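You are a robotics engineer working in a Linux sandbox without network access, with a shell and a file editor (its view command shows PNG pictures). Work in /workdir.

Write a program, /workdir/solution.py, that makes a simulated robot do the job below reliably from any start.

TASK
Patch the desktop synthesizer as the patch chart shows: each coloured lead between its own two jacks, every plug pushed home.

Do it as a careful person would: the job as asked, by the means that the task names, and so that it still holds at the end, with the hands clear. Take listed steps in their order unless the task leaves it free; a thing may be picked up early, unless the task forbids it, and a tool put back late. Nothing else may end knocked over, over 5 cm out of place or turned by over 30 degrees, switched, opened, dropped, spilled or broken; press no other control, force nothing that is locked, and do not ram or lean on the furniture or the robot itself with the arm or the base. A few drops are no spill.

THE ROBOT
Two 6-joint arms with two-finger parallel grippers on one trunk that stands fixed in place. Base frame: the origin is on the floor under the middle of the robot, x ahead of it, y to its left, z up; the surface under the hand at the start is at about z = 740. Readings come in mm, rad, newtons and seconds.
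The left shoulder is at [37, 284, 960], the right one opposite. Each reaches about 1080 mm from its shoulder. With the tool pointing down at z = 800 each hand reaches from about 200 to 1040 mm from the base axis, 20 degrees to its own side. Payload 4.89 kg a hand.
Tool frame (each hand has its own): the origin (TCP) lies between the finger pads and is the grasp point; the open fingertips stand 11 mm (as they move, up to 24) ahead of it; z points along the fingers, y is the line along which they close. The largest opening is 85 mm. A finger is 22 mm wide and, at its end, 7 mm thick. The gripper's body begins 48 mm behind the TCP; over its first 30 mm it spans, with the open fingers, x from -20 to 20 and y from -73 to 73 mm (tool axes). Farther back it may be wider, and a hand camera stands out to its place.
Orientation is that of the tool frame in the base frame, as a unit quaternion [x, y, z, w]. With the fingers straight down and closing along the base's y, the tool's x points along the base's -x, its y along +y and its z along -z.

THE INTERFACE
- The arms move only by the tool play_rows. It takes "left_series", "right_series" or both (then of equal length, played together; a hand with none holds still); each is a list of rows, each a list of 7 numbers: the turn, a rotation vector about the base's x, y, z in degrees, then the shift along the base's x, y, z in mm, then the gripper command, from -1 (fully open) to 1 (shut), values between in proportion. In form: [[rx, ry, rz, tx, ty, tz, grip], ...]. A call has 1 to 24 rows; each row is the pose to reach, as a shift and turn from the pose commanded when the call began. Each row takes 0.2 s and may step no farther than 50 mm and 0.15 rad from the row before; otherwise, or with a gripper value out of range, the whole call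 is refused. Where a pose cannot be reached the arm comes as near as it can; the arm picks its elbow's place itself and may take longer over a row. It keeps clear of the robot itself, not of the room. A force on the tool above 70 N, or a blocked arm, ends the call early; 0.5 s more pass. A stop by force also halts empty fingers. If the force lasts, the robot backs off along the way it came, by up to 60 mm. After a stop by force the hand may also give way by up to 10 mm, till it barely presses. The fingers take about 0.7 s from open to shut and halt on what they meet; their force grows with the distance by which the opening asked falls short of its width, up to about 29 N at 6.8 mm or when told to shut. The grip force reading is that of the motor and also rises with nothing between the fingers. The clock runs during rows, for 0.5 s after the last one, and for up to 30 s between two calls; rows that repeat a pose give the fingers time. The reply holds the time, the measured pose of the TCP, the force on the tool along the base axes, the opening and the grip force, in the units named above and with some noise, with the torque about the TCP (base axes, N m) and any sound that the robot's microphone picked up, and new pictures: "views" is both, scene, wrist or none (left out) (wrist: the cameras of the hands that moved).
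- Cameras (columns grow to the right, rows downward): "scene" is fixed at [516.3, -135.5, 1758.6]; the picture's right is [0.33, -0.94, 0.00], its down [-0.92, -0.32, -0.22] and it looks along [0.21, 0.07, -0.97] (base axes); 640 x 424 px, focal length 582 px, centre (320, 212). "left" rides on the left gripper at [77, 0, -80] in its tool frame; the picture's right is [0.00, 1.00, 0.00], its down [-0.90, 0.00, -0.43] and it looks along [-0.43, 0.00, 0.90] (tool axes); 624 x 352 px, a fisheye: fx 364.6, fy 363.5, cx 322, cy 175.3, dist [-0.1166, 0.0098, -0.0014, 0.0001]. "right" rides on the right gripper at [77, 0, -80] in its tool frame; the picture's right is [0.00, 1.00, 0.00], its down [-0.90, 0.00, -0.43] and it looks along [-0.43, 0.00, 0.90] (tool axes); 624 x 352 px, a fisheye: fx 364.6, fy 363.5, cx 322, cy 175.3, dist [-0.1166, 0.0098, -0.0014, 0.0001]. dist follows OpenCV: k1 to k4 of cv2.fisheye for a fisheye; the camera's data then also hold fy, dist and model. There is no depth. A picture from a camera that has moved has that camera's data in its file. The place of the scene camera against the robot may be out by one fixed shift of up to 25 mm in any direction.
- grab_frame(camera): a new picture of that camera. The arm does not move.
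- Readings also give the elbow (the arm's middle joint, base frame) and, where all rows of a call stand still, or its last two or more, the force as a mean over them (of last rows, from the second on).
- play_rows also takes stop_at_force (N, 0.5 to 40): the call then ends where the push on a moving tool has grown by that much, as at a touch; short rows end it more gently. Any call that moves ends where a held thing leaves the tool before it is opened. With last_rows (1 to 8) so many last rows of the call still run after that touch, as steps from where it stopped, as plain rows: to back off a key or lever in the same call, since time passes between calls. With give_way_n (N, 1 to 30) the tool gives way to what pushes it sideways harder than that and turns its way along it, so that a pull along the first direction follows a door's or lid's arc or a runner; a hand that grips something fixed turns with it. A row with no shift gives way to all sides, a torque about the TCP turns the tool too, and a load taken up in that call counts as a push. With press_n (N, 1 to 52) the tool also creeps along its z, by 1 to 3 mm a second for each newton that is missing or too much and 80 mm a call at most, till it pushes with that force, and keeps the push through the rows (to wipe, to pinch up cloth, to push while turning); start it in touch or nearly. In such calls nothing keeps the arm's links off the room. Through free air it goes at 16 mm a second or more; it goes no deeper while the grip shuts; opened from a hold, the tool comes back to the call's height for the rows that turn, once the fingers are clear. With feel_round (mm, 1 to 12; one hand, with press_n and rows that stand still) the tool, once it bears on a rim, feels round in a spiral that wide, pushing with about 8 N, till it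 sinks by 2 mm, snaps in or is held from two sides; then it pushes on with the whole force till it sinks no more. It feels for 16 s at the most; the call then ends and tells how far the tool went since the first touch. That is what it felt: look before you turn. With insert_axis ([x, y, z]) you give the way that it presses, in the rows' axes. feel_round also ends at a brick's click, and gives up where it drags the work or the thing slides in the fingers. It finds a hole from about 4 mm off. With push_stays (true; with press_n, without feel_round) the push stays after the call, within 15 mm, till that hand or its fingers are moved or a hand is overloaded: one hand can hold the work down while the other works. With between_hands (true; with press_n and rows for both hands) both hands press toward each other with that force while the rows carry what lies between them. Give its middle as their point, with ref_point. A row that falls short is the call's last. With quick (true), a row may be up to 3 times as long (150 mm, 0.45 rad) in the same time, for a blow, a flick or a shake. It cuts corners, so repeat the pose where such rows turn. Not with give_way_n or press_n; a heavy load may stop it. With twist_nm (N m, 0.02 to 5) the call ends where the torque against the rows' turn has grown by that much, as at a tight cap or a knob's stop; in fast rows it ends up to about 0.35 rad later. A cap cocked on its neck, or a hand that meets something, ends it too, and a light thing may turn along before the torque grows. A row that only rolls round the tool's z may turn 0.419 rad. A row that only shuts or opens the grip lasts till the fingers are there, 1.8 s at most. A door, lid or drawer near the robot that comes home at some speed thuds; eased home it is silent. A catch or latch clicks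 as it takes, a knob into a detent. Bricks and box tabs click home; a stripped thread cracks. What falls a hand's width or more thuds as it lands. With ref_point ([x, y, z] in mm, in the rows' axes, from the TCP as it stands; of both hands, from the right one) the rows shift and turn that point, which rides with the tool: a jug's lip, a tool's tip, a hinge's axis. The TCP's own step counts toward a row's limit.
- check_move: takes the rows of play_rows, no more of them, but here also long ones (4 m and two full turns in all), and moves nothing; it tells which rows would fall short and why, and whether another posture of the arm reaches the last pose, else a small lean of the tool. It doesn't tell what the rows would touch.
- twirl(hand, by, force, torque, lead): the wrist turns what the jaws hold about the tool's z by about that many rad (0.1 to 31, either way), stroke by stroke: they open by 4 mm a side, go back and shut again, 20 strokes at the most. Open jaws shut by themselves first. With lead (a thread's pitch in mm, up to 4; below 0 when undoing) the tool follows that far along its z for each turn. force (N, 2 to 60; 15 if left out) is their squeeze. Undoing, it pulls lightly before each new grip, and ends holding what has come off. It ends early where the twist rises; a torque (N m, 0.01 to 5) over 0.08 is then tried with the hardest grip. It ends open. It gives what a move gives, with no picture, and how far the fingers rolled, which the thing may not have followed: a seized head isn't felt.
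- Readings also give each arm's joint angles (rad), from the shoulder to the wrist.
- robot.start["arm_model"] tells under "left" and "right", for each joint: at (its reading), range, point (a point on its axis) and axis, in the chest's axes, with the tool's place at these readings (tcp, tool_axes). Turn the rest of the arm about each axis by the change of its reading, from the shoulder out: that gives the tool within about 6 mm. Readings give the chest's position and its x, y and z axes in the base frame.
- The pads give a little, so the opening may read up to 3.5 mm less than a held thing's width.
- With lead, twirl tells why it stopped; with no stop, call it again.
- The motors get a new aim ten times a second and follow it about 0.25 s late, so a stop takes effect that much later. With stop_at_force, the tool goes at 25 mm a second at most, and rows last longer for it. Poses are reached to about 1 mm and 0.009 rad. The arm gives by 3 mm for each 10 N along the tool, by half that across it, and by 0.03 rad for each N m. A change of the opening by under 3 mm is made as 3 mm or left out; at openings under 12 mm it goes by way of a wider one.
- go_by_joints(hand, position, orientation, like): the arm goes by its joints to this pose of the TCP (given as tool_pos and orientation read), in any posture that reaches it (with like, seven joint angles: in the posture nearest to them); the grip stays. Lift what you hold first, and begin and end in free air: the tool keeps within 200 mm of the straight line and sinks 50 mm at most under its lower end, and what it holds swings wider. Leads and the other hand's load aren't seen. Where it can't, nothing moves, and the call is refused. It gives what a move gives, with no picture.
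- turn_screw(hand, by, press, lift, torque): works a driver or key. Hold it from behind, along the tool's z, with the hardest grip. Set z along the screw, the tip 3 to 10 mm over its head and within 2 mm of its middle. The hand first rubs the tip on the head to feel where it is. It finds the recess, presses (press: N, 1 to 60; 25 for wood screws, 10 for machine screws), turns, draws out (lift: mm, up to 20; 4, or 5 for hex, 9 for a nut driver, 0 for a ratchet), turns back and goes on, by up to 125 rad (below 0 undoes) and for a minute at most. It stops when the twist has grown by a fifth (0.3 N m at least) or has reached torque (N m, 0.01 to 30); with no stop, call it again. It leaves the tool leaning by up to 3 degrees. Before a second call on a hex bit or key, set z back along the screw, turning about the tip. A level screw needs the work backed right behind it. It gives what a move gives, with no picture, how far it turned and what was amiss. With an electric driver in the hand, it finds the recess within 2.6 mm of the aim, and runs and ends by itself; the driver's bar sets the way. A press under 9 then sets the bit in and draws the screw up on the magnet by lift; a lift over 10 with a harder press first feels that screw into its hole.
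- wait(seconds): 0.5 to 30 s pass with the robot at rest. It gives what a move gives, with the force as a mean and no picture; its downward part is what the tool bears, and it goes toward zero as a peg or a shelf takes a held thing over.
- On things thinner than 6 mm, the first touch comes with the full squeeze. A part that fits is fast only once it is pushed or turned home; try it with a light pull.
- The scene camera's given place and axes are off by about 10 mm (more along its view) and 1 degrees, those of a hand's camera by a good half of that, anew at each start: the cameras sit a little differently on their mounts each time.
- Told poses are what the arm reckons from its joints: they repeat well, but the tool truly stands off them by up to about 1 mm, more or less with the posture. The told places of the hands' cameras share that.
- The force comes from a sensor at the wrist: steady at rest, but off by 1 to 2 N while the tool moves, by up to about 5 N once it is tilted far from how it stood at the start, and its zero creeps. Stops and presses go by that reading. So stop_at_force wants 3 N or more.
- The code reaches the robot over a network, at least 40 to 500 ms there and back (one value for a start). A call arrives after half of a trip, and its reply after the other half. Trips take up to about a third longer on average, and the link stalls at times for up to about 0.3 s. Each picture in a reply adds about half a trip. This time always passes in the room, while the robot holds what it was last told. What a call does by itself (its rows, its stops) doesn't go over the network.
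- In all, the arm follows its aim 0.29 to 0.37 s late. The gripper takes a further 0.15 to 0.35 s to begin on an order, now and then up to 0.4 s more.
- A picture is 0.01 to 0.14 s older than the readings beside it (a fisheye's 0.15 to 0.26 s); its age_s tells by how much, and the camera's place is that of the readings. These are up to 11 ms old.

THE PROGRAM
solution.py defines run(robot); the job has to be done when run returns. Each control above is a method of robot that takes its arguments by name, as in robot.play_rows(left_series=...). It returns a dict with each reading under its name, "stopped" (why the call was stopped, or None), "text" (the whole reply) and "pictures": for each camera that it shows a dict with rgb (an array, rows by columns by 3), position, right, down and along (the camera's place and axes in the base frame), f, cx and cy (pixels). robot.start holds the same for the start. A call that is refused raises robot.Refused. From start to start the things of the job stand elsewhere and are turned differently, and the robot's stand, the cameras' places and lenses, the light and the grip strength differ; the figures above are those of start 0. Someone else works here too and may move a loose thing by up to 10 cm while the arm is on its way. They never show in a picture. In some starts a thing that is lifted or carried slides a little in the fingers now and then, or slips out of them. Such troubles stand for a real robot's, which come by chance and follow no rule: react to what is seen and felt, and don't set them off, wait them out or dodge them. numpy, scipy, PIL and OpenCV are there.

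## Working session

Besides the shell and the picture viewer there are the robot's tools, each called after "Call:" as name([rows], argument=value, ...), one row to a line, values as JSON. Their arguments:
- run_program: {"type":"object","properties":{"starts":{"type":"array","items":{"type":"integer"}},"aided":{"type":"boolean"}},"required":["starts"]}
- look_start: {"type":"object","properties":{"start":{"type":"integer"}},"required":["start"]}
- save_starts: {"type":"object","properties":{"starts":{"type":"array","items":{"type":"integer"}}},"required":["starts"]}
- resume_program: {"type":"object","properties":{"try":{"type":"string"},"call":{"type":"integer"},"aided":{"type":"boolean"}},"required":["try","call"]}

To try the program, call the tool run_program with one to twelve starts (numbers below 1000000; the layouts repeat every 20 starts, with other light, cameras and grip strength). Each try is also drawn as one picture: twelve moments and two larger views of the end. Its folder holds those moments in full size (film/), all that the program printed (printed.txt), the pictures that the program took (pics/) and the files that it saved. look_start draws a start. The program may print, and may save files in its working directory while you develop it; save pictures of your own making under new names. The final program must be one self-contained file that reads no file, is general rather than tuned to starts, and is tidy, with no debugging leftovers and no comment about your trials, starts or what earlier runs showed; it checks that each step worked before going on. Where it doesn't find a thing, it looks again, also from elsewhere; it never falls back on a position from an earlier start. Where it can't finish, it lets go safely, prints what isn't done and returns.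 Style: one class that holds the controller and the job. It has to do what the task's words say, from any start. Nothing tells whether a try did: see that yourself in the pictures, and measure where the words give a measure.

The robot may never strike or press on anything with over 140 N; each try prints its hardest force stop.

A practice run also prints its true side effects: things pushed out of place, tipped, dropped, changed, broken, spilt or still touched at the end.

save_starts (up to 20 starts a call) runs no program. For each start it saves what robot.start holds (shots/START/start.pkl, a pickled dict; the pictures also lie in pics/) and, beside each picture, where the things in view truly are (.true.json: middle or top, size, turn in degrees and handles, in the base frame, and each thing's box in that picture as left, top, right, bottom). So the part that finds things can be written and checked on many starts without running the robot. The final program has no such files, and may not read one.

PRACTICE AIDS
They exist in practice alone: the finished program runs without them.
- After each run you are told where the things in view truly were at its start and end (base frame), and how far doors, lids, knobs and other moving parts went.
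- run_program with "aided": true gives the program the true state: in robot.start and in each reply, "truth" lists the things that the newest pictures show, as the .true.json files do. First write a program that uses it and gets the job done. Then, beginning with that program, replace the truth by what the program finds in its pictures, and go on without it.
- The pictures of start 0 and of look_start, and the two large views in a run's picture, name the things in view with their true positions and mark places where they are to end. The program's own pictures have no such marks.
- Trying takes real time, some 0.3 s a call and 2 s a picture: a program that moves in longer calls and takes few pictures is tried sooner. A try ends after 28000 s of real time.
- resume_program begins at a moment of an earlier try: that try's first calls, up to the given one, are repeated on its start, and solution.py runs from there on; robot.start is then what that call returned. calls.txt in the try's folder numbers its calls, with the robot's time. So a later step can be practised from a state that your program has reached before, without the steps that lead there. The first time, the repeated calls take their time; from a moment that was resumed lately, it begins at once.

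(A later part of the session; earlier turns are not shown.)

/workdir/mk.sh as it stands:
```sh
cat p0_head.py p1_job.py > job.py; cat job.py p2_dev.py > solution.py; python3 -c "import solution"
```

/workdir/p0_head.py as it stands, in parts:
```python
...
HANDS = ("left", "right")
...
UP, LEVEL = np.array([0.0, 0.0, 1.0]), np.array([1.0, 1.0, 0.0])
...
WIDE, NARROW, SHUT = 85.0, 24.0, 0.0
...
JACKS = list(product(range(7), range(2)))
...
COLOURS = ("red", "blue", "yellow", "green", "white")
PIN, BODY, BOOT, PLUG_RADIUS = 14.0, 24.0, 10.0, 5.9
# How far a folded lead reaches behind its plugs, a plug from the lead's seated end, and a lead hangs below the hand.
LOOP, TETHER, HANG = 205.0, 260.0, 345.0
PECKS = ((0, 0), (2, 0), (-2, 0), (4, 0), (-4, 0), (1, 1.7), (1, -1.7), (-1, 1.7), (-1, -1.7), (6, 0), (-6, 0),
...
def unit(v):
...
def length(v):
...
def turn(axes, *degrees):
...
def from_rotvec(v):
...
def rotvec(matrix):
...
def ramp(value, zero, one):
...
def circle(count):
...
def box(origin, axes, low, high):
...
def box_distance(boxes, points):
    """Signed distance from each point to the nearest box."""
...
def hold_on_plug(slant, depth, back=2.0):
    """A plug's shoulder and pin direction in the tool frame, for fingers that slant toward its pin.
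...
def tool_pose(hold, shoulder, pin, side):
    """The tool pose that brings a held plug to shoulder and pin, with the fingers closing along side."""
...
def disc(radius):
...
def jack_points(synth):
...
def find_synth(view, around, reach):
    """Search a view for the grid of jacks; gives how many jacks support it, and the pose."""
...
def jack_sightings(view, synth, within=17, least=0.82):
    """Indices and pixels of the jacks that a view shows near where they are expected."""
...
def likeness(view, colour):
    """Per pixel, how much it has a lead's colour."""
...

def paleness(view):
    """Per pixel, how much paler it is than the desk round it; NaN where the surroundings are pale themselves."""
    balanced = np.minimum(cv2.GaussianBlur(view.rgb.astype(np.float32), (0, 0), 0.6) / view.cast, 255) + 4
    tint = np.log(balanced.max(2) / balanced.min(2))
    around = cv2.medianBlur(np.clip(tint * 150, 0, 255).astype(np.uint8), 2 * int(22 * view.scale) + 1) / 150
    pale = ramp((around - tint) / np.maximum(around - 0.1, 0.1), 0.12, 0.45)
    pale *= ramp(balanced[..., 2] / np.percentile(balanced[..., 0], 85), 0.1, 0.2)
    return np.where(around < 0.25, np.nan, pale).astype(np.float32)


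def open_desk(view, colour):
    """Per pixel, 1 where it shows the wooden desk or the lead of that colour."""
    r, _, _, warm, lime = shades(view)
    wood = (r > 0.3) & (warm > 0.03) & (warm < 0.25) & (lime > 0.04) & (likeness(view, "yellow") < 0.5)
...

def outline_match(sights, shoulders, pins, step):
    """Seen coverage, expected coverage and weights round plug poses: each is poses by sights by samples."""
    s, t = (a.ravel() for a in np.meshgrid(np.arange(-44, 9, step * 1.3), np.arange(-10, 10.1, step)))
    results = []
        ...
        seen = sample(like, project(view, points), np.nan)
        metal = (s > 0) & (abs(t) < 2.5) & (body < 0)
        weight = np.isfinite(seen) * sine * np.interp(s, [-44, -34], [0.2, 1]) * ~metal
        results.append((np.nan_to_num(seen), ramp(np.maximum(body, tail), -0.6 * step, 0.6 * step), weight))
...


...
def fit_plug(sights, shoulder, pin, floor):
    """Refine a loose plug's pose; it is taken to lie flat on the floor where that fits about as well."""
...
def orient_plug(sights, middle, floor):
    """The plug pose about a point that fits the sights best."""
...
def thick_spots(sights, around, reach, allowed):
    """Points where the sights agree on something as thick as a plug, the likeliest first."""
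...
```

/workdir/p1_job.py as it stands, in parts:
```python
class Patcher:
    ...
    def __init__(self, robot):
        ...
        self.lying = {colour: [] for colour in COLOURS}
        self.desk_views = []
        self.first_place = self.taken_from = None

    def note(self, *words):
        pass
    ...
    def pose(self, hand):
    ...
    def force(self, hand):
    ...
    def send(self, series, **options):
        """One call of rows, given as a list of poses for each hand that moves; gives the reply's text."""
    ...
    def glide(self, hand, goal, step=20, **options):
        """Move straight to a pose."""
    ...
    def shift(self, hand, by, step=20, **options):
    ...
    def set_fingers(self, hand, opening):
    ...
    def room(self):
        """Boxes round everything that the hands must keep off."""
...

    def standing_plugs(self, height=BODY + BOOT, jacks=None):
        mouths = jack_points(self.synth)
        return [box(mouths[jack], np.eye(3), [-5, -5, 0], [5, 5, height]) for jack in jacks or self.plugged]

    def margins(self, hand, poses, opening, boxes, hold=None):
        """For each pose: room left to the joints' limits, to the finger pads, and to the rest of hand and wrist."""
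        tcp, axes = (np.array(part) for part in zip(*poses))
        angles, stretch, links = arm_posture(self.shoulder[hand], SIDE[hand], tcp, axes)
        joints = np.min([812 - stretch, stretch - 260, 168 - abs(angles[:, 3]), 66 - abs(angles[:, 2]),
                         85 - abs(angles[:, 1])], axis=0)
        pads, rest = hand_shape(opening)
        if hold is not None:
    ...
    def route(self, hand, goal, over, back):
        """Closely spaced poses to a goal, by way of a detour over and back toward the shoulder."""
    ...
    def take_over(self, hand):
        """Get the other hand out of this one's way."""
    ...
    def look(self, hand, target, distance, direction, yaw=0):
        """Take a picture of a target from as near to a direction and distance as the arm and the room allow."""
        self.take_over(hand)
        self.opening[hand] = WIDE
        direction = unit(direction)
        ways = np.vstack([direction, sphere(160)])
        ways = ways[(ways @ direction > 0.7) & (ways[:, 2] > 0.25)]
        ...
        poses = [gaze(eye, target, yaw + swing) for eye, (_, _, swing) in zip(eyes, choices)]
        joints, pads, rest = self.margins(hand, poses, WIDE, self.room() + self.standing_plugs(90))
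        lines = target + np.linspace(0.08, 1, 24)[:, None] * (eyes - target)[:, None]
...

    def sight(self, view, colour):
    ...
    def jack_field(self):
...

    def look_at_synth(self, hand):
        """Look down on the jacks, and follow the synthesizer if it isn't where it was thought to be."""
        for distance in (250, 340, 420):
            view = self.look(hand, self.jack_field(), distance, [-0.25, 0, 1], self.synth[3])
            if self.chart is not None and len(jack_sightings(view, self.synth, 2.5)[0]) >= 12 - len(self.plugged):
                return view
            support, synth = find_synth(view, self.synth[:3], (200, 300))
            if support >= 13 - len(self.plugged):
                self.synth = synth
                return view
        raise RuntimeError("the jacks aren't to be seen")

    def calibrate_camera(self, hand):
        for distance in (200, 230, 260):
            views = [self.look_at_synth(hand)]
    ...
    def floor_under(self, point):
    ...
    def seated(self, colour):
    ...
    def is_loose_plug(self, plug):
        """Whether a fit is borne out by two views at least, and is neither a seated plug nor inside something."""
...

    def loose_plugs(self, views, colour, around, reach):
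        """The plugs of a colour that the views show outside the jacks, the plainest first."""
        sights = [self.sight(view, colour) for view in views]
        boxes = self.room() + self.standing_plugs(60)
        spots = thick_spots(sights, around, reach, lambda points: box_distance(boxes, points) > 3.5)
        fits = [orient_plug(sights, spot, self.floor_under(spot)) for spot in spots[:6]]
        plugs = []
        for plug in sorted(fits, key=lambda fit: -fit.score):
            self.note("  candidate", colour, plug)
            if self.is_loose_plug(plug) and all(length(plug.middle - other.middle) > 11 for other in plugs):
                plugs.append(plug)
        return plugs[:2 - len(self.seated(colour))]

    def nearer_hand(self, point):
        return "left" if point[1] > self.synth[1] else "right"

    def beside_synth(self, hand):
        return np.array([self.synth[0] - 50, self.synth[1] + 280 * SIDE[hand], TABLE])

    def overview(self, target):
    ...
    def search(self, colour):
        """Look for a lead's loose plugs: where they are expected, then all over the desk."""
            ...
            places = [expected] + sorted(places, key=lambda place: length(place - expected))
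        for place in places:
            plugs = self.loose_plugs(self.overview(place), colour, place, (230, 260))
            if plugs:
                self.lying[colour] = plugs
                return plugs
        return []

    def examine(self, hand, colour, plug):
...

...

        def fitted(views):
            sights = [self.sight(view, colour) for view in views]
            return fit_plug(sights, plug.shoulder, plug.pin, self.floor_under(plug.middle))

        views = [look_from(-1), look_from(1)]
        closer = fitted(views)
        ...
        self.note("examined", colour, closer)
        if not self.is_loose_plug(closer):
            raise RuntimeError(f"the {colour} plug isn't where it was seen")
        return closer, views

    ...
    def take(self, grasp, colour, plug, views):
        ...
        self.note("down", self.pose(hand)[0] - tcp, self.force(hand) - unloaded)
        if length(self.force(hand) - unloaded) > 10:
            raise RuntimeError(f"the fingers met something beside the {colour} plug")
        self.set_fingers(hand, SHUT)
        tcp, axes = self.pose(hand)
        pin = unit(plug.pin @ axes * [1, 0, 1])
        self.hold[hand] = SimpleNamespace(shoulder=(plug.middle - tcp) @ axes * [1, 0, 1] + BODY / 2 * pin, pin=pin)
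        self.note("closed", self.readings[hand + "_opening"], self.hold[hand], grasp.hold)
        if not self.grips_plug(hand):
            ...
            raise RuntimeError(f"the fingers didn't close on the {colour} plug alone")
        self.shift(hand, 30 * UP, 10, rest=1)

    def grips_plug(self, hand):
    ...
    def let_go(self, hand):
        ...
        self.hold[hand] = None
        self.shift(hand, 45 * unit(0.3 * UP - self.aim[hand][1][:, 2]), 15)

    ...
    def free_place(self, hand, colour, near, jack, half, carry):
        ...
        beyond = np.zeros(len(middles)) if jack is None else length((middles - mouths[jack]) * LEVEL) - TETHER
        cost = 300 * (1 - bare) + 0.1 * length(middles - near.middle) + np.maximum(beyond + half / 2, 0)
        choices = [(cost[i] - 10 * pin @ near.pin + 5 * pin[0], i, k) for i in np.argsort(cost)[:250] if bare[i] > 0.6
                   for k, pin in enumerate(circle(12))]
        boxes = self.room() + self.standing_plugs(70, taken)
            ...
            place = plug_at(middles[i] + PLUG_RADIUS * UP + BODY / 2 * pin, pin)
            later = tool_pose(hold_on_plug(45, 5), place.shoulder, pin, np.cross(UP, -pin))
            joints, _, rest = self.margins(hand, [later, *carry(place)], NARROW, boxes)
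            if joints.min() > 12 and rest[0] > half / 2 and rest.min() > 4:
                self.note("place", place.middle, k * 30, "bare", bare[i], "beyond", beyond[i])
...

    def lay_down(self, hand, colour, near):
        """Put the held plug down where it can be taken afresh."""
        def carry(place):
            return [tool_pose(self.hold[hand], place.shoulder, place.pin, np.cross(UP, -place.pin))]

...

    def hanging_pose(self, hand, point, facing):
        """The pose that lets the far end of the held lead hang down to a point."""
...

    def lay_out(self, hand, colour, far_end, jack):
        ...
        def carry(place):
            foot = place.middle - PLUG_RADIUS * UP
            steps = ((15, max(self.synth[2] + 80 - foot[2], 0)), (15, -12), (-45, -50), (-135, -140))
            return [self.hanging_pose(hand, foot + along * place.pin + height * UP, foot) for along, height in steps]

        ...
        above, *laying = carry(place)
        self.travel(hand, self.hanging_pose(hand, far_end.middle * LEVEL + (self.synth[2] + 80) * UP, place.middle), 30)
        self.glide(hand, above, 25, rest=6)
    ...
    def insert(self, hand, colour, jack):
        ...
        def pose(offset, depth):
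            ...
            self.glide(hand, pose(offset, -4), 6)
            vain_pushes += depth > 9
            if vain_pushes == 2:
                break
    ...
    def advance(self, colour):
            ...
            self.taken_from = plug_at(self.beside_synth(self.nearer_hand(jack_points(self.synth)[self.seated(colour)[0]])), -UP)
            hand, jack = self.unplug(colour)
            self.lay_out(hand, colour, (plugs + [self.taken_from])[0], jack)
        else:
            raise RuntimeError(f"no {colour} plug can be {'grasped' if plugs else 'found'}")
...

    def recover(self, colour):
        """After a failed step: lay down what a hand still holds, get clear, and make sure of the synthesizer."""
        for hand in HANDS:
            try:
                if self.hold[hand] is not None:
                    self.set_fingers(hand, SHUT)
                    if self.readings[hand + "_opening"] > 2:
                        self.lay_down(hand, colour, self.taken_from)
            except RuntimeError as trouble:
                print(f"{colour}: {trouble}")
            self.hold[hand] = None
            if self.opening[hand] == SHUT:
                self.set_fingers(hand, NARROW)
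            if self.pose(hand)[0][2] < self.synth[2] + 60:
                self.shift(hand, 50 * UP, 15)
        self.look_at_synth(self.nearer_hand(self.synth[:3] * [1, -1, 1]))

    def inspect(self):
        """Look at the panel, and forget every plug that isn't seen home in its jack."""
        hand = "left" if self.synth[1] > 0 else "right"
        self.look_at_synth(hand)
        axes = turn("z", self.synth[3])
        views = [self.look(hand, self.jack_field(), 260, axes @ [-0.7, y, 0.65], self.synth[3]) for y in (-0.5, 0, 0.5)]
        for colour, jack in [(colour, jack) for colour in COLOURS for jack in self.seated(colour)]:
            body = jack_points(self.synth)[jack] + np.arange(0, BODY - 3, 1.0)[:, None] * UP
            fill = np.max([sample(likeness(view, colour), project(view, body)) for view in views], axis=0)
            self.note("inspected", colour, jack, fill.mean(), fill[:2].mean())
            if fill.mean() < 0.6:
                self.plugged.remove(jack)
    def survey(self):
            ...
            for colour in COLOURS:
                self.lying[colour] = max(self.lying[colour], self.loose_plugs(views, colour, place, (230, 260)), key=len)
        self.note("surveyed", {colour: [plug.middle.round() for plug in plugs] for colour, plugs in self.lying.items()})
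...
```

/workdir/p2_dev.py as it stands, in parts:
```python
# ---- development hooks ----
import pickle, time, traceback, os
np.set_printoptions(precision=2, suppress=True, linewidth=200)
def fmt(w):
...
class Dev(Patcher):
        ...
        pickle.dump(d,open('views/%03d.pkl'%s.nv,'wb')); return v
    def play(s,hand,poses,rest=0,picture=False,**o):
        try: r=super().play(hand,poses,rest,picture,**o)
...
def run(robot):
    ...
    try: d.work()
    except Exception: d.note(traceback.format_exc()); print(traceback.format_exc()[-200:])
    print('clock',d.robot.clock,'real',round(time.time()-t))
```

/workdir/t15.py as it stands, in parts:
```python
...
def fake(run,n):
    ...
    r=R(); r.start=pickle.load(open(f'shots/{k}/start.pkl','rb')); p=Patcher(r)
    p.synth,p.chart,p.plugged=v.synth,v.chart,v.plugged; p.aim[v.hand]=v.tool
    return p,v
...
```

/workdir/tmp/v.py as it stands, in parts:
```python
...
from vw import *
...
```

```bash
cd /workdir && grep -E "white" runs/015_start8/notes.txt | grep -E "examined|last" | sed -E 's/ free z.*\|\|/ ||/; s/ +/ /g' | cut -c1-150 | head -8; cat > tmp/w.py <<'E'
import sys; sys.path.insert(0,'.')
from t15 import *
ims=[]
for a in sys.argv[1:]:
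    run,n=a.split(':'); p,v=fake(run,int(n)); like=p.sight(v,'white')[1]
    im=v.rgb[...,::-1].copy(); cv2.putText(im,a,(5,20),0,0.6,(0,255,255),2)
    m=np.where(np.isnan(like)[...,None],np.array([90,0,0]),np.nan_to_num(like)[...,None]*255).astype(np.uint8)
    ims+=[im,m]
grid(ims,2)
E
python3 tmp/w.py 015_start17:10 015_start17:13 015_start8:183 015_start8:185
```

```text
[420|1177|v175] examined white mid [708.1 224.1 747.6] head 153 el 0.7 sc 0.91 [0.9 0.9] || whi along -1.2 side 1.7 z 1.6 tilt 90
[421|1180|v176] last look white mid [708. 224.3 747.7] head 154 el 1.4 sc 0.87 [0.89 0.89 0.81] || whi along -1.0 side 1.5 z 1.7 tilt 90
[450|1247|v184] examined white mid [722.5 173.8 747.3] head 319 el -0.6 sc 0.77 [0.75 0.77] || whi along 5.3 side -0.0 z 1.3 tilt 90
[452|1255|v185] last look white mid [722.4 173.7 747.5] head 320 el -2.7 sc 0.75 [0.74 0.78 0.71] || whi along 5.2 side -0.2 z 1.4 tilt 90
[521|1393|v192] examined white mid [708.7 96.7 749.6] head 270 el 15.5 sc 0.81 [0.82 0.78] || whi along 5.7 side -0.3 z 2.2 tilt 76
[522|1398|v193] last look white mid [708.8 96.1 749.7] head 270 el 14.6 sc 0.83 [0.82 0.79 0.86] || whi along 6.2 side -0.2 z 2.2 tilt 76
[653|1632|v200] examined white mid [721. 83.3 750.3] head 87 el -15.2 sc 0.82 [0.85 0.77] || whi along -1.2 side -0.1 z 1.7 tilt 74
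[654|1640|v201] last look white mid [720.9 83.2 750.3] head 87 el -15.6 sc 0.82 [0.85 0.77 0.81] || whi along -1.3 side -0.1 z 1.8 tilt 74
```

View /workdir/tmp/a.png

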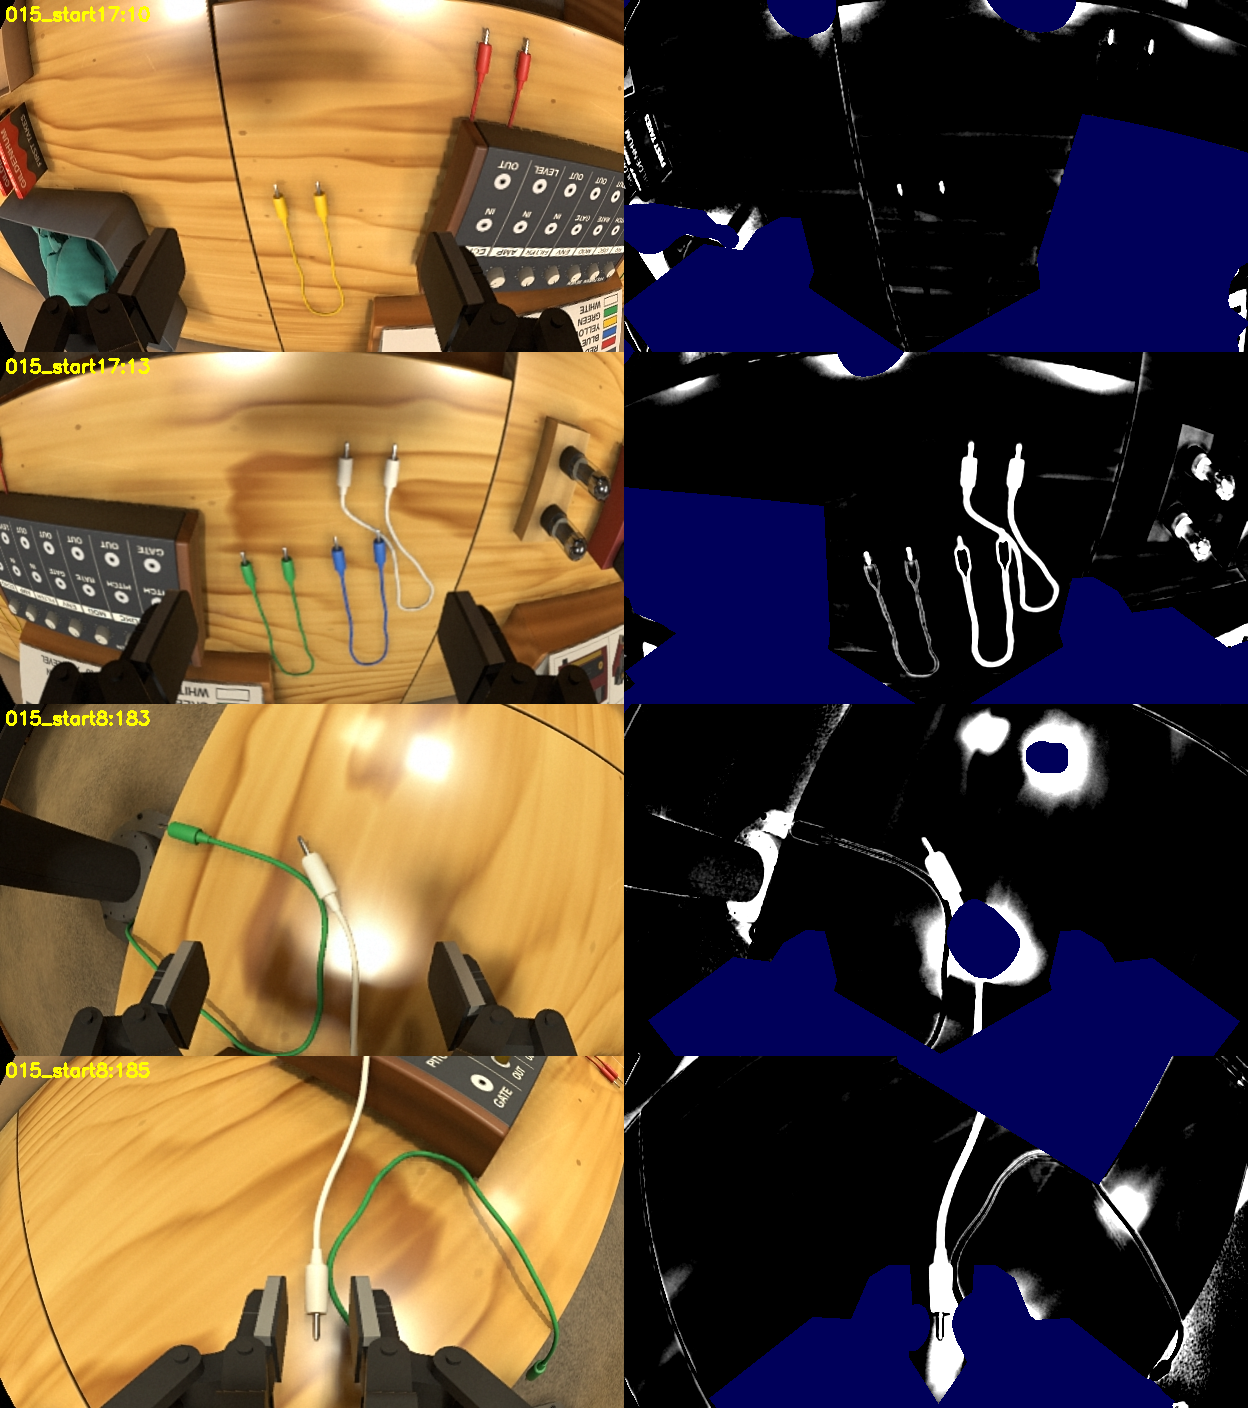

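```bash
cd /workdir && grep -E "^\[(63[0-9]|64[0-9])\|" runs/015_start0/notes.txt | sed -E 's/ free z.*\|\|/ ||/; s/ +/ /g' | cut -c1-170; sed -n '642,650p' runs/015_start0/calls.txt; python3 sm.py runs/015_start5 | grep -B3 -A12 Traceback | grep -v -E '\^\^|~~' | cut -c1-140; python3 tmp/v.py 015_start0 280 281
```

```text
[631|1785|v272] ==== advance blue
[641|1811|v281] candidate blue mid [ 672.7 -204.6 805.1] head 359 el -74.9 sc 0.72 [0.77 0.66 0.68] || blu along -2.5 side -0.2 z 3.2 tilt 1
[641|1811|v281] candidate blue mid [ 663.8 -194.5 845.6] head 355 el -45.6 sc 0.45 [0.67 0.39 0.35] || blu along -36.2 side 6.2 z 44.2 tilt 1
[641|1811|v281] candidate blue mid [ 584. -178.7 814.4] head 232 el -82.1 sc 0.33 [0.39 0.26 0.28] || yel along -9.6 side 1.4 z 12.4 tilt 0
[641|1811|v281] candidate blue mid [ 601.1 -175.4 852. ] head 169 el -13.8 sc 0.32 [0.36 0.26 0.34] || yel along -26.3 side 15.1 z 51.5 tilt 0
[641|1811|v281] candidate blue mid [ 631.8 -182.4 855.1] head 343 el -5.4 sc 0.32 [0.39 0.29 0.27] || blu along -46.8 side 9.0 z 55.0 tilt 1
[641|1811|v281] grasp right slant 50 depth 8 side_z 0.00 cost -9.0
[644|1821|v281] down [-0.4 -0.82 1.82] [-1.77 -1.23 4.92]
[645|1823|v281] closed 11.50 hold [ 6.4 0. 32.4] 49.8 hold [ 5.5 0. 31.5] 50.0
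[646|1824|v281] PLAY a move fell short (stopped in row 3 (right hand): the force on the tool passed its limit at 70 N (the readings are from after the stop); the commande
[646|1824|v281] TROUBLE a move fell short (stopped in row 3 (right hand): the force on the tool passed its limit at 70 N (the readings are from after the stop); the comma
[647|1826|v281] place [ 637.09 -470.42 745.9 ] 180 bare 1.00 beyond 0.00
[648|1830|v281] PLAY a move fell short (None)
642 1817.4 s play_rows
643 1819.0 s play_rows
644 1820.6 s play_rows
645 1822.8 s play_rows
646 1824.1 s play_rows
647 1825.8 s play_rows
648 1830.1 s play_rows
649 1833.3 s play_rows
650 1834.9 s play_rows
[707|1904|v325] last look green mid [706.8 89.9 745.9] head 209 el 0.0 sc 0.89 [0.85 0.88 0.88] || gre along -0.8 side 0.6 z -0.1 tilt 90
[711|1911|v325] TROUBLE there is no free place for the green plug
[712|1919|v325] place [706.41 104.24 745.9 ] 210 bare 1.00 beyond 0.00
[717|1926|v325] Traceback (most recent call last):
 File "solution.py", line 1254, in work
 self.advance(colour)
 File "solution.py", line 1316, in advance
 try: return super().advance(colour)
 File "solution.py", line 1183, in advance
 self.lay_out(hand, colour, (others + [plug])[0], jack)
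 File "solution.py", line 961, in lay_out
 place = self.free_place(hand, colour, far_end, jack, 40, carry)
 File "solution.py", line 934, in free_place
--

During handling of the above exception, another exception occurred:

Traceback (most recent call last):
 File "solution.py", line 1320, in run
 try: d.work()
 File "solution.py", line 1257, in work
 self.recover(colour)
 File "solution.py", line 1207, in recover
 self.look_at_synth(self.nearer_hand(self.synth[:3] * [1, -1, 1]))
 File "solution.py", line 707, in look_at_synth
 view = self.look(hand, self.jack_field(), distance, [-0.25, 0, 1], self.synth[3])
 File "solution.py", line 676, in look
```

View /workdir/tmp/a.png

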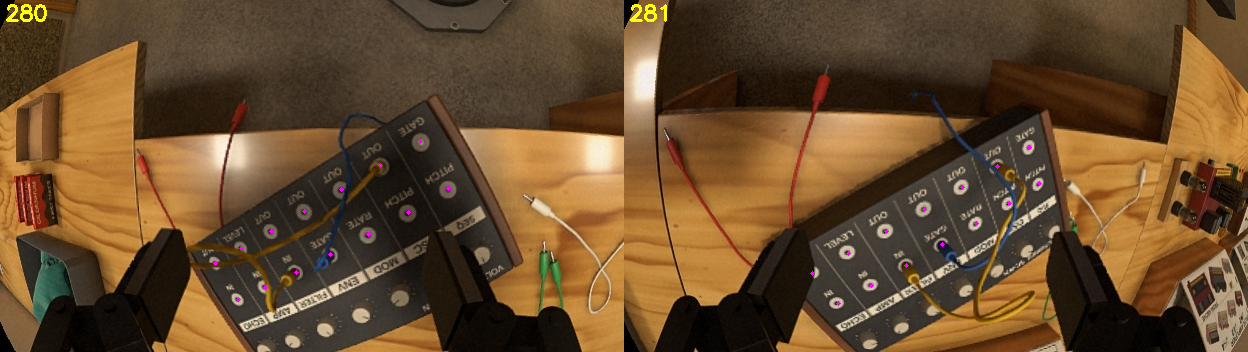

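```bash
cd /workdir && grep -m1 inspected runs/015_start{7,3,15}/notes.txt; cat > tmp/i.py <<'E'
import sys; sys.path.insert(0,'.')
from t15 import *
ims=[]
for a in sys.argv[1:]:
    run,n=a.split(':')
    for k in (2,1,0):
        v=load(run,int(n)-k); im,o=crop(v,jack_points(v.synth)[[7,11]].mean(0)+15*UP,208,130,2); ims.append(im)
        idx,_=jack_sightings(v,v.synth,3,0.75); print(a,k,sorted(v.plugged),idx.tolist())
grid(ims,3)
E
python3 tmp/i.py $(for s in 7 3 15; do echo 015_start$s:$(grep -m1 inspected runs/015_start$s/notes.txt | sed -E 's/.*\|v([0-9]+)\].*/\1/'); done)
```

```text
runs/015_start7/notes.txt:[396|1086|v165] inspected blue 1 1.00 1.00
runs/015_start3/notes.txt:[480|1411|v185] inspected yellow 3 1.00 0.96
runs/015_start15/notes.txt:[396|1018|v152] inspected blue 1 1.00 1.00
015_start7:165 2 [1, 3, 6, 7, 8, 11] [0, 2, 5, 9, 10, 12, 13]
015_start7:165 1 [1, 3, 6, 7, 8, 11] [0, 2, 4, 5, 9, 10, 12, 13]
015_start7:165 0 [1, 3, 6, 7, 8, 11] [2, 4, 5, 9, 10, 12, 13]
015_start3:185 2 [3, 7, 8, 11] [1, 2, 4, 5, 6, 9, 12, 13]
015_start3:185 1 [3, 7, 8, 11] [1, 2, 4, 5, 9, 10, 12, 13]
015_start3:185 0 [3, 7, 8, 11] [1, 2, 4, 9, 10, 12, 13]
015_start15:152 2 [1, 3, 6, 7, 8, 11] [0, 2, 4, 5, 9, 10, 12, 13]
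015_start15:152 1 [1, 3, 6, 7, 8, 11] [0, 2, 4, 5, 9, 10, 12, 13]
015_start15:152 0 [1, 3, 6, 7, 8, 11] [2, 4, 5, 9, 10, 12, 13]
```

View /workdir/tmp/a.png

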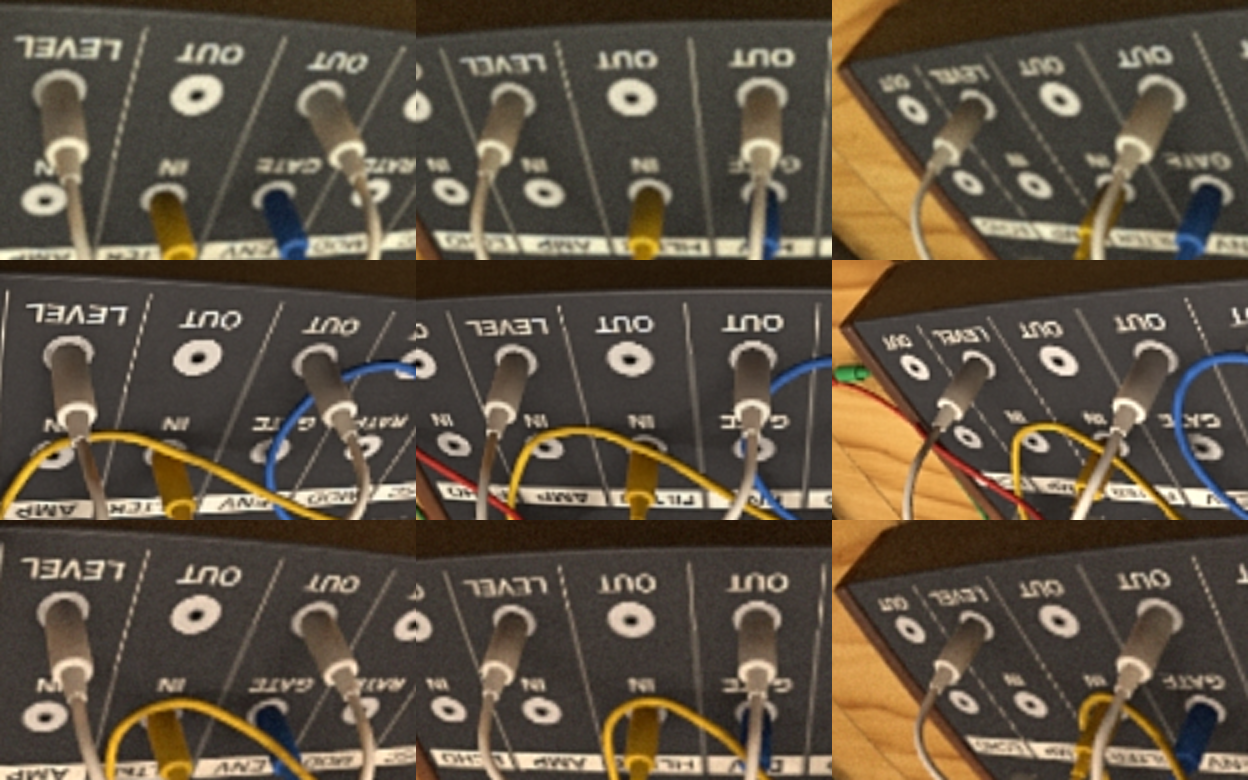

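```bash
cd /workdir && grep -h " down " runs/015_start*/notes.txt | sed -E 's/.*down//' | tr -d '[]' | python3 -c "
import sys,numpy as np
a=np.loadtxt(sys.stdin); f=np.linalg.norm(a[:,3:],axis=1); b=a[f<2]; print(len(a),len(b),b[:,:3].mean(0).round(2),b[:,:3].std(0).round(2),np.percentile(np.linalg.norm(b[:,:3],axis=1),[50,90,99,100]).round(2))"
grep -h " down " runs/015_start3/notes.txt | cut -c1-70 | sed -n '10,14p;24,27p'
cp p0_head.py tmp/p0_v2.py; cp p1_job.py tmp/p1_v2.py
```

```text
262 246 [ 0.2  -0.11 -0.16] [0.52 0.71 0.39] [0.83 1.51 2.06 2.4 ]
[196|585|v86] down [-0.73 -0.41 -0.25] [ 0.34 -0.04  0.1 ]
[215|645|v93] down [-0.48 -0.65 -0.25] [-0.11  0.   -0.35]
[234|699|v100] down [-0.21 -0.49 -0.75] [ 0.83 -0.09 -0.77]
[254|759|v109] down [-0.28 -0.39  0.65] [-0.21  0.02 -0.15]
[273|814|v116] down [ 0.2   0.27 -0.06] [-0.13  0.01 -0.43]
[488|1439|v191] down [-0.15 -0.74 -0.6 ] [ 0.01 -0.34 -0.32]
[509|1500|v199] down [ 0.17 -0.09 -0.75] [0.11 0.08 0.24]
[529|1558|v206] down [ 0.13  0.25 -0.05] [ 0.03  0.48 -0.22]
[550|1626|v213] down [-0.06  0.39 -0.15] [ 0.01  0.74 -0.75]
```

```bash
cd /workdir && cat > tmp/ed.py <<'E'
import re
def sub(path, old, new):
    s=open(path).read(); assert s.count(old)==1,(s.count(old),old[:60]); open(path,'w').write(s.replace(old,new))
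def method(name, new, path='p1_job.py', indent='    '):
    s=open(path).read()
    m=re.search(r'^%sdef %s\(.*?(?=^%s(?:def |# )|^\S|\Z)'%(indent,name,indent),s,re.S|re.M) if indent else re.search(r'^def %s\(.*?\n(?=\n\n\S|\Z)'%name,s,re.S|re.M)
    assert m,name
    tail=re.search(r'\n*$',m[0])[0]
    open(path,'w').write(s[:m.start()]+(new.strip('\n')+tail if new else '')+s[m.end():])
E
cat > tmp/e1.py <<'E'
import sys; sys.path.insert(0,'tmp')
from ed import *
H,J='p0_head.py','p1_job.py'
method('paleness','''
def paleness(view):
    """Per pixel, how much paler it is than the desk round it; NaN in glare and where all is pale."""
    balanced = np.minimum(cv2.GaussianBlur(view.rgb.astype(np.float32), (0, 0), 0.6) / view.cast, 255) + 4
    tint = np.log(balanced.max(2) / balanced.min(2))
    around = cv2.medianBlur(np.clip(tint * 150, 0, 255).astype(np.uint8), 2 * int(22 * view.scale) + 1) / 150
    pale = ramp((around - tint) / np.maximum(around - 0.1, 0.1), 0.12, 0.45)
    pale *= ramp(balanced[..., 2] / np.percentile(balanced[..., 0], 85), 0.1, 0.2)
    # The blurred edge of a blue or green lead on the wood looks pale, too.
    pale *= 1 - cv2.dilate(ramp(np.maximum(likeness(view, "blue"), likeness(view, "green")), 0.2, 0.6), disc(2))
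    glare = cv2.morphologyEx(((pale > 0.3) | (around < 0.25)).astype(np.uint8), cv2.MORPH_OPEN, disc(14 * view.scale))
    return np.where((around < 0.25) | (glare > 0), np.nan, pale).astype(np.float32)
''',H,'')
sub(H,"np.arange(-44, 9, step * 1.3)","np.arange(-44, PIN + 12, step * 1.3)")
sub(H,"metal = (s > 0) & (abs(t) < 2.5) & (body < 0)","metal = (s > 0) & (s < PIN + 2) & (abs(t) < 2.5) & (body < 0)")
sub(H,"np.interp(s, [-44, -34], [0.2, 1]) * ~metal","np.interp(s, [-44, -34, 6, 10], [0.2, 1, 1, 0.5]) * ~metal")
sub(H,'''# How far a folded lead reaches behind its plugs, a plug from the lead's seated end, and a lead hangs below the hand.
LOOP, TETHER, HANG = 205.0, 260.0, 345.0''','''LOOP = 205.0  # how far a lead that is folded in two reaches behind its plugs
SPAN = 340.0  # how far apart a lead's plugs may be held
TETHER = 250.0  # how far a loose plug may lie from the jack that the lead's other end goes to
HANG = 345.0  # how far a lead hangs below the plug by which it is held''')

sub(J,'''        self.desk_views = []
        self.first_place = self.taken_from = None
''','''        self.mistaken = {colour: [] for colour in COLOURS}
        self.desk_views = []
        self.first_place = self.taken_from = self.anchor = None
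''')
method('play','''
    def play(self, hand, poses, rest=0, picture=False, rows=24, **options):
        """Run the hand through poses, one a row and so many rows a call, and rest for some rows at the last."""
        poses = list(poses) + list(poses[-1:]) * rest
        heard = ""
        while poses:
            part, poses = poses[:rows], poses[rows:]
            heard += self.send({hand: part}, **options, **({"views": "wrist"} if picture and not poses else {}))
        return heard
''')
method('standing_plugs','''
    def standing_plugs(self, height=BODY + BOOT, jacks=None):
        mouths = jack_points(self.synth)
        return [box(mouths[jack], np.eye(3), [-5, -5, 0], [5, 5, height]) for jack in jacks or self.plugged]

    def arches(self):
        """Boxes round the space in which the cables of the seated plugs arch."""
        mouths, axes = jack_points(self.synth), turn("z", self.synth[3])
        heights = {jack: 80 * len(self.seated(colour)) for colour in self.patch for jack in self.seated(colour)}
        return [box(mouths[jack], axes, [-45, -55, 0], [height * 0.8, 55, height]) for jack, height in heights.items()]
''')
method('travel','''
    def spare(self, hand, poses):
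        """For each pose, room left to: the joints' limits, pads, rest of hand, arching cables, a held lead's length."""
        opening, hold = max(self.opening[hand], self.readings[hand + "_opening"]), self.hold[hand]
        cables = np.minimum(*self.margins(hand, poses, opening, self.arches(), hold)[1:])
        slack = np.full(len(poses), SPAN)
        if hold is not None and self.anchor is not None:
            slack -= [length(tcp + axes @ (hold.shoulder - (BODY + BOOT) * hold.pin) - self.anchor) for tcp, axes in poses]
        return np.minimum([*self.margins(hand, poses, opening, self.room(), hold), cables, slack], 1000)

    def gates(self, hand, pose):
        """For a pose among the cables: poses outside that lie straight back from it, along the fingers first."""
        tcp, axes = pose
        if self.spare(hand, [pose])[3, 0] >= 0:
            return []
        back, found = -axes[:, 2], []
        for way in (back, back + UP, back + 0.4 * axes[:, 1], back - 0.4 * axes[:, 1], UP):
            line = [(tcp + by * unit(way), axes) for by in range(0, 300, 10)]
            spare = self.spare(hand, line)
            out = np.argmax(spare[3] >= 0)
            if out and np.all(np.delete(spare[:, :out + 1] - np.minimum(spare[:, :1], 0), 3, 0) >= -1):
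                found.append(line[out])
        return found or [(tcp + 100 * UP, axes)]

    def withdraw(self, hand):
        """Draw the hand out from among the cables; where one has caught on it, go back and try another way."""
        start = self.aim[hand]
        gates = self.gates(hand, start)
        for tcp, axes in gates:
            try:
                self.glide(hand, (tcp, axes), 10, stop_at_force=5)
                if self.hold[hand] is None:
                    self.shift(hand, max(self.synth[2] + 250 - tcp[2], 0) * UP, 10, stop_at_force=5)
                return
            except RuntimeError:
                self.note("caught", self.aim[hand][0] - start[0], self.force(hand))
                self.glide(hand, start, 10)
        if gates:
            self.shift(hand, (self.synth[2] + 250 - start[0][2]) * UP, 10, stop_at_force=20)

    def plan_route(self, hand, goal):
        """The path with the smallest detour that keeps clear."""
        best = (-np.inf, None, None)
        for over, back in sorted(product((0, 1, 50, 110, 190), (0, 70, -70, 150)), key=lambda d: 2 * d[0] + abs(d[1])):
            path = self.route(hand, goal, over, back)
            spare = self.spare(hand, path[::2])
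            ends = np.minimum(spare[:, 0], spare[:, -1]) - 1
            lack = np.minimum(spare.min(1) - np.minimum(ends, [0, 25, 25, 0, 0]), 0) @ [1, 1, 1, 0.3, 1]
            passable = np.all((spare.min(1) >= np.minimum(ends, [-4, 0, 0, 0, 0]))[:3])
            if passable and (lack > best[0] + 2 or lack == 0):
                best = (lack, path, (over, back))
            if lack == 0:
                break
        if best[1] is None:
            raise RuntimeError(f"the {hand} hand has no free way")
        if best[0] < -3 or self.hold[hand] is not None: self.note("    route", best[0], best[2])
        return best[1]

    def travel(self, hand, goal, step=45, **options):
        """Go to a pose through free air, among the cables only straight in and out, and with a lead only gently."""
        self.withdraw(hand)
        gate = (self.gates(hand, goal) + [goal])[0]
        tcp, axes = (np.array(part) for part in zip(*self.plan_route(hand, gate)))
        spins = rotvec(axes[1:] @ axes[:-1].transpose(0, 2, 1))
        cost = np.cumsum(np.maximum(length(np.diff(tcp, axis=0)) / step, length(spins) / 0.135))
        marks = np.interp(np.linspace(0, cost[-1], int(cost[-1]) + 2)[1:], np.append(0, cost), np.arange(len(tcp)))
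        index = np.minimum(marks.astype(int), len(spins) - 1)
        rows = [(tcp[i] + share * (tcp[i + 1] - tcp[i]), from_rotvec(share * spins[i]) @ axes[i])
                for i, share in zip(index, marks - index)]
        if self.hold[hand] is not None:
            self.play(hand, rows, rows=6, stop_at_force=8)
        elif gate is goal:
            return self.play(hand, rows, **options)
        else:
            self.play(hand, rows)
        self.glide(hand, goal, 15, **options)
''')
sub(J,"joints, pads, rest = self.margins(hand, poses, WIDE, self.room() + self.standing_plugs(90))","joints, pads, rest = self.margins(hand, poses, WIDE, self.room() + self.arches())")
sub(J,'''        self.take_over(hand)
        self.opening[hand] = WIDE
        direction''','''        self.take_over(hand)
        self.withdraw(hand)
        self.opening[hand] = WIDE
        direction''')
method('look_at_synth','''
    def look_at_synth(self, hand):
        """Look down on the jacks, and follow the synthesizer if it isn't where it was thought to be."""
        for distance, direction in ((260, [-0.25, 0, 1]), (300, [-0.8, 0, 0.8]), (420, [-0.25, 0, 1])):
            view = self.look(hand, self.jack_field(), distance, direction, self.synth[3])
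            support, synth = find_synth(view, self.synth[:3], (200, 300))
            here, there = (len(jack_sightings(view, pose, 3)[0]) for pose in (self.synth, synth if support else self.synth))
            if max(here, there) >= 0.7 * (len(JACKS) - len(self.plugged)):
                if there > here + 1:
                    self.note("relocated", self.synth, synth)
                    self.synth = synth
                return view
        raise RuntimeError("the jacks aren't to be seen")
''')
method('loose_plugs','''
    def loose_plugs(self, views, colour, around, reach):
        """The plugs of a colour that the views show outside the jacks, the plainest first."""
        sights = [self.sight(view, colour) for view in views]
        boxes = self.room() + self.standing_plugs(60)
        spots = thick_spots(sights, around, reach, lambda points: box_distance(boxes, points) > 3.5)
        fits = [orient_plug(sights, spot, self.floor_under(spot)) for spot in spots[:6]]
        for fit in fits:
            doubted = any(length(fit.middle - spot) < 25 for spot in self.mistaken[colour])
            fit.credit = (fit.score + fit.scores.mean()) / 2 - 0.15 * doubted
        plugs = []
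        for plug in sorted(fits, key=lambda fit: -fit.credit):
            self.note("  candidate", colour, plug)
            plain = plug.credit > min(0.7, credit(plugs) - 0.12)
            if plain and self.is_loose_plug(plug) and all(length(plug.middle - other.middle) > 11 for other in plugs):
                plugs.append(plug)
        return plugs[:2 - len(self.seated(colour))]
''')
sub(H,'''def outline_match(''','''def credit(plugs):
    """How plainly the first of some plugs was seen."""
    return plugs[0].credit if plugs else 0


def outline_match(''')
sub(J,'''        for place in places:
            plugs = self.loose_plugs(self.overview(place), colour, place, (230, 260))
            if plugs:
                self.lying[colour] = plugs
                return plugs
        return []
''','''        plugs = []
        for place in places:
            plugs = max(plugs, self.loose_plugs(self.overview(place), colour, place, (230, 260)), key=credit)
            if credit(plugs) > 0.66:
                break
        self.lying[colour] = plugs
        return plugs
''')
sub(J,'''            return fit_plug(sights, plug.shoulder, plug.pin, self.floor_under(plug.middle))

        views''','''            fits = [fit_plug(sights, plug.middle + BODY / 2 * pin, pin, self.floor_under(plug.middle))
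                    for pin in (plug.pin, -plug.pin)]
            self.note("  both ways", *fits)
            return max(fits, key=lambda fit: fit.score)

        views''')
sub(J,'''        if not self.is_loose_plug(closer):
''','''        if not self.is_loose_plug(closer):
            self.mistaken[colour].append(plug.middle)
''')
sub(J,'''        self.take_over(hand)
        self.opening[hand] = NARROW
''','''        self.take_over(hand)
        self.withdraw(hand)
        self.opening[hand] = NARROW
''')
sub(J,'''        if length(self.force(hand) - unloaded) > 10:
''','''        if length(self.force(hand) - unloaded) > 10:
            self.set_fingers(hand, 55)  # rolls aside what a finger has come down on
''')
sub(J,'''        self.shift(hand, 30 * UP, 10, rest=1)
''','''        self.shift(hand, 30 * UP, 10, stop_at_force=20)
''')
sub(J,'''        self.shift(hand, 45 * unit(0.3 * UP - self.aim[hand][1][:, 2]), 15)''','''        self.shift(hand, 25 * unit(0.2 * UP - self.aim[hand][1][:, 2]), 10)
        self.withdraw(hand)''')
sub(J,'''        cost = 300 * (1 - bare) + 0.1 * length(middles - near.middle) + np.maximum(beyond + half / 2, 0)
''','''        cost = 300 * (1 - bare) + 0.1 * length(middles - near.middle) + np.maximum(beyond + half / 2, 0)
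        cost += 0.3 * np.maximum(30 - box_distance(self.arches(), middles + 60 * UP), 0)
''')
sub(J,'''            later = tool_pose(hold_on_plug(45, 5), place.shoulder, pin, np.cross(UP, -pin))
            joints, _, rest = self.margins(hand, [later, *carry(place)], NARROW, boxes)
            if joints.min() > 12 and rest[0] > half / 2 and rest.min() > 4:''','''            later = [tool_pose(hold_on_plug(45, 5), place.shoulder + off, pin, np.cross(UP, -pin)) for off in half / 2 * circle(4)]
            joints, _, rest = self.margins(hand, later + carry(place), NARROW, boxes)
            if joints.min() > 8 and rest.min() > 2:''')
sub(J,'''            steps = ((15, max(self.synth[2] + 80 - foot[2], 0)), (15, -12), (-45, -50), (-135, -140))''','''            steps = ((15, clear - foot[2]), (15, -12), (-45, -50), (-135, -140))''')
sub(J,'''        def carry(place):
            foot =''','''        clear = self.synth[2] + (140 if self.plugged else 80)

        def carry(place):
            foot =''')
sub(J,"far_end.middle * LEVEL + (self.synth[2] + 80) * UP","far_end.middle * LEVEL + clear * UP")
sub(J,'''            vain_pushes += depth > 9
            if vain_pushes == 2:''','''            vain_pushes += depth > 4.5
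            if vain_pushes == 3:''')
sub(J,'''        self.desk_views = []
        plugs = self.search(colour)
''','''        self.desk_views = []
        self.anchor = next((jack_points(self.synth)[jack] + (BODY + BOOT) * UP for jack in self.seated(colour)), None)
        plugs = self.search(colour)
''')
sub(J,"            hand, jack = self.unplug(colour)\n","            hand, jack = self.unplug(colour)\n            self.anchor = None\n")
method('recover','''
    def recover(self, colour):
        """After a failed step: lay down what a hand still holds, get clear, and make sure of the synthesizer."""
        for hand in HANDS:
            if self.hold[hand] is not None and self.readings[hand + "_opening"] > 2:
                if not self.attempt(self.lay_down, hand, colour, self.taken_from):
                    self.attempt(self.put_back, hand)
            self.hold[hand] = None
            if self.opening[hand] == SHUT:
                self.set_fingers(hand, NARROW)
            self.withdraw(hand)
            if self.pose(hand)[0][2] < self.synth[2] + 60:
                self.shift(hand, 50 * UP, 15)
        self.look_at_synth(self.nearer_hand(self.synth[:3] * [1, -1, 1]))
''')
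method('inspect','''
    def inspect(self):
        """Look into the jacks from three sides, and forget every plug whose jack is seen bare."""
        hand = "left" if self.synth[1] > 0 else "right"
        self.look_at_synth(hand)
        axes = turn("z", self.synth[3])
        views = [self.look(hand, self.jack_field(), 260, axes @ [-0.7, y, 0.65], self.synth[3]) for y in (-0.5, 0, 0.5)]
        bare = np.concatenate([jack_sightings(view, self.synth, 3, 0.78)[0] for view in views])
        self.note("inspected", sorted(self.plugged), np.bincount(bare, minlength=14))
        self.plugged -= {jack for jack in self.plugged if np.sum(bare == jack) >= 2}
''')
sub(J,"self.loose_plugs(views, colour, place, (230, 260)), key=len)","self.loose_plugs(views, colour, place, (230, 260)), key=credit)")
method('work','''
    def attempt(self, step, *arguments):
        try:
            step(*arguments)
        except RuntimeError as trouble:
            print(f"Trouble: {trouble}.")
            return False
        return True

    def unfinished(self):
        return [colour for colour in COLOURS if not self.patch or len(self.seated(colour)) < 2]

    def work(self):
        if self.attempt(self.survey) or self.attempt(self.survey):
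            order = self.order()
            for _ in range(3):
                for colour, _ in product(order, range(5)):
                    if colour in self.unfinished() and not self.attempt(self.advance, colour):
                        self.attempt(self.recover, colour)
                self.attempt(self.inspect)
                if not self.unfinished():
                    break
            for hand in HANDS:
                self.attempt(self.park, hand)
        left = self.unfinished()
        print(f"Not done: the lead in {', '.join(left)} isn't patched." if left else "All leads are patched.")
''')
sub(J,'''    def hanging_pose(''','''    def put_back(self, hand):
        """Put the held plug down where it was taken."""
        tcp, axes = self.hold[hand].taken_at
        self.travel(hand, (tcp + 30 * UP, axes), 25)
        self.glide(hand, (tcp + UP, axes), 8)
        self.let_go(hand)

    def hanging_pose(''')
sub(J,"+ BODY / 2 * pin, pin=pin)\n        self.note(\"closed\"","+ BODY / 2 * pin, pin=pin,\n                                          taken_at=self.aim[hand])\n        self.note(\"closed\"")
D='p2_dev.py'
sub(D,"    def play(s,hand,poses,rest=0,picture=False,**o):","""    def attempt(s,step,*a):
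        try: step(*a)
        except RuntimeError as e:
            s.note('TROUBLE',step.__name__,e); s.troubles=getattr(s,'troubles',0)+1; print(str(e)[:50])
            if s.troubles>=LIMIT: raise KeyError('too many')
            return False
        return True
    def play(s,hand,poses,rest=0,picture=False,**o):""")
sub(D,"""        try: return super().advance(colour)
        except RuntimeError as e: s.note('TROUBLE',e); raise""","        return super().advance(colour)")
sub(D,"print(traceback.format_exc()[-200:])","print(traceback.format_exc()[-60:])")
sub(D,"import pickle, time, traceback, os","import pickle, time, traceback, os\nLIMIT=4")
E
python3 tmp/e1.py && sh mk.sh && sed -i "s/p.synth,p.chart,p.plugged=v.synth,v.chart,v.plugged;/p.synth,p.chart,p.plugged=v.synth,v.chart,v.plugged; p.patch=dict(red=[0,2],blue=[1,6],yellow=[3,8],green=[9,10],white=[7,11]);/" t15.py && cat > t17.py <<'E'
from t15 import *
import time
for s in (0,2,7,15,17,5,8,3):
    run=f'015_start{s}'; notes=open(f'runs/{run}/notes.txt').read()
    n=int(re.search(r'\|v(\d+)\] surveyed',notes)[1]); p,v=fake(run,n); t=time.time(); out=[]
    T=[x for k in range(n-5,n+1) for x in load(run,k).truth if 'plug' in x['name']]
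    for hand,k in (('right',n-5),('left',n-2)):
        views=[load(run,i) for i in range(k,k+3)]
        for c in COLOURS:
            for g in p.loose_plugs(views,c,p.beside_synth(hand),(230,260)):
                e=min(length(np.array(x['centre'])-(g.shoulder-10*g.pin)) for x in T if x['name'].startswith(c))
                out.append('%s%s %.2f/%.0f%s'%(c[0],hand[0].upper(),g.credit,e,'' if g.pin[0]<0 else 'FLIP'))
    print(s,' '.join(out),round(time.time()-t))
E
python3 t17.py
```

```text
0 rR 0.88/2 rR 0.88/2 yR 0.83/3 yR 0.81/4 bL 0.78/1 bL 0.77/1 gL 0.85/2 gL 0.84/2 wL 0.86/3 wL 0.73/2 15
2 rR 0.75/3 rR 0.73/4 yR 0.84/2 yR 0.80/2 wR 0.51/598 bL 0.81/2 bL 0.73/2 gL 0.83/1 gL 0.77/1 wL 0.69/2 13
7 rR 0.84/1 rR 0.82/2 yR 0.86/1 yR 0.80/2 bL 0.75/2 bL 0.74/2 gL 0.83/3 gL 0.83/3 wL 0.83/3 13
15 rR 0.89/2 rR 0.88/1 yR 0.87/2 yR 0.85/2 bL 0.80/1 bL 0.79/1 gL 0.85/2 gL 0.84/2 wL 0.88/3 wL 0.88/2 12
17 rR 0.88/1 rR 0.87/1 yR 0.84/1 yR 0.82/2 wR 0.56/624FLIP bL 0.73/2 bL 0.71/3 gL 0.82/3 gL 0.82/3 wL 0.87/3 wL 0.76/3 15
5 rR 0.84/2 rR 0.83/2 yR 0.87/2 yR 0.87/2 wR 0.53/728FLIP bL 0.69/3 bL 0.65/2 gL 0.84/1 gL 0.83/1 wL 0.79/3 wL 0.77/3 11
8 rR 0.89/2 rR 0.89/1 yR 0.85/3 yR 0.84/3 wR 0.58/625FLIP bL 0.73/2 bL 0.71/2 gL 0.82/2 gL 0.82/2 wL 0.81/2 wL 0.77/3 15
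3 rR 0.83/1 rR 0.82/2 yR 0.82/1 yR 0.80/2 bL 0.76/1 bL 0.75/1 gL 0.81/3 gL 0.69/3 wL 0.87/3 wL 0.76/2 14
```

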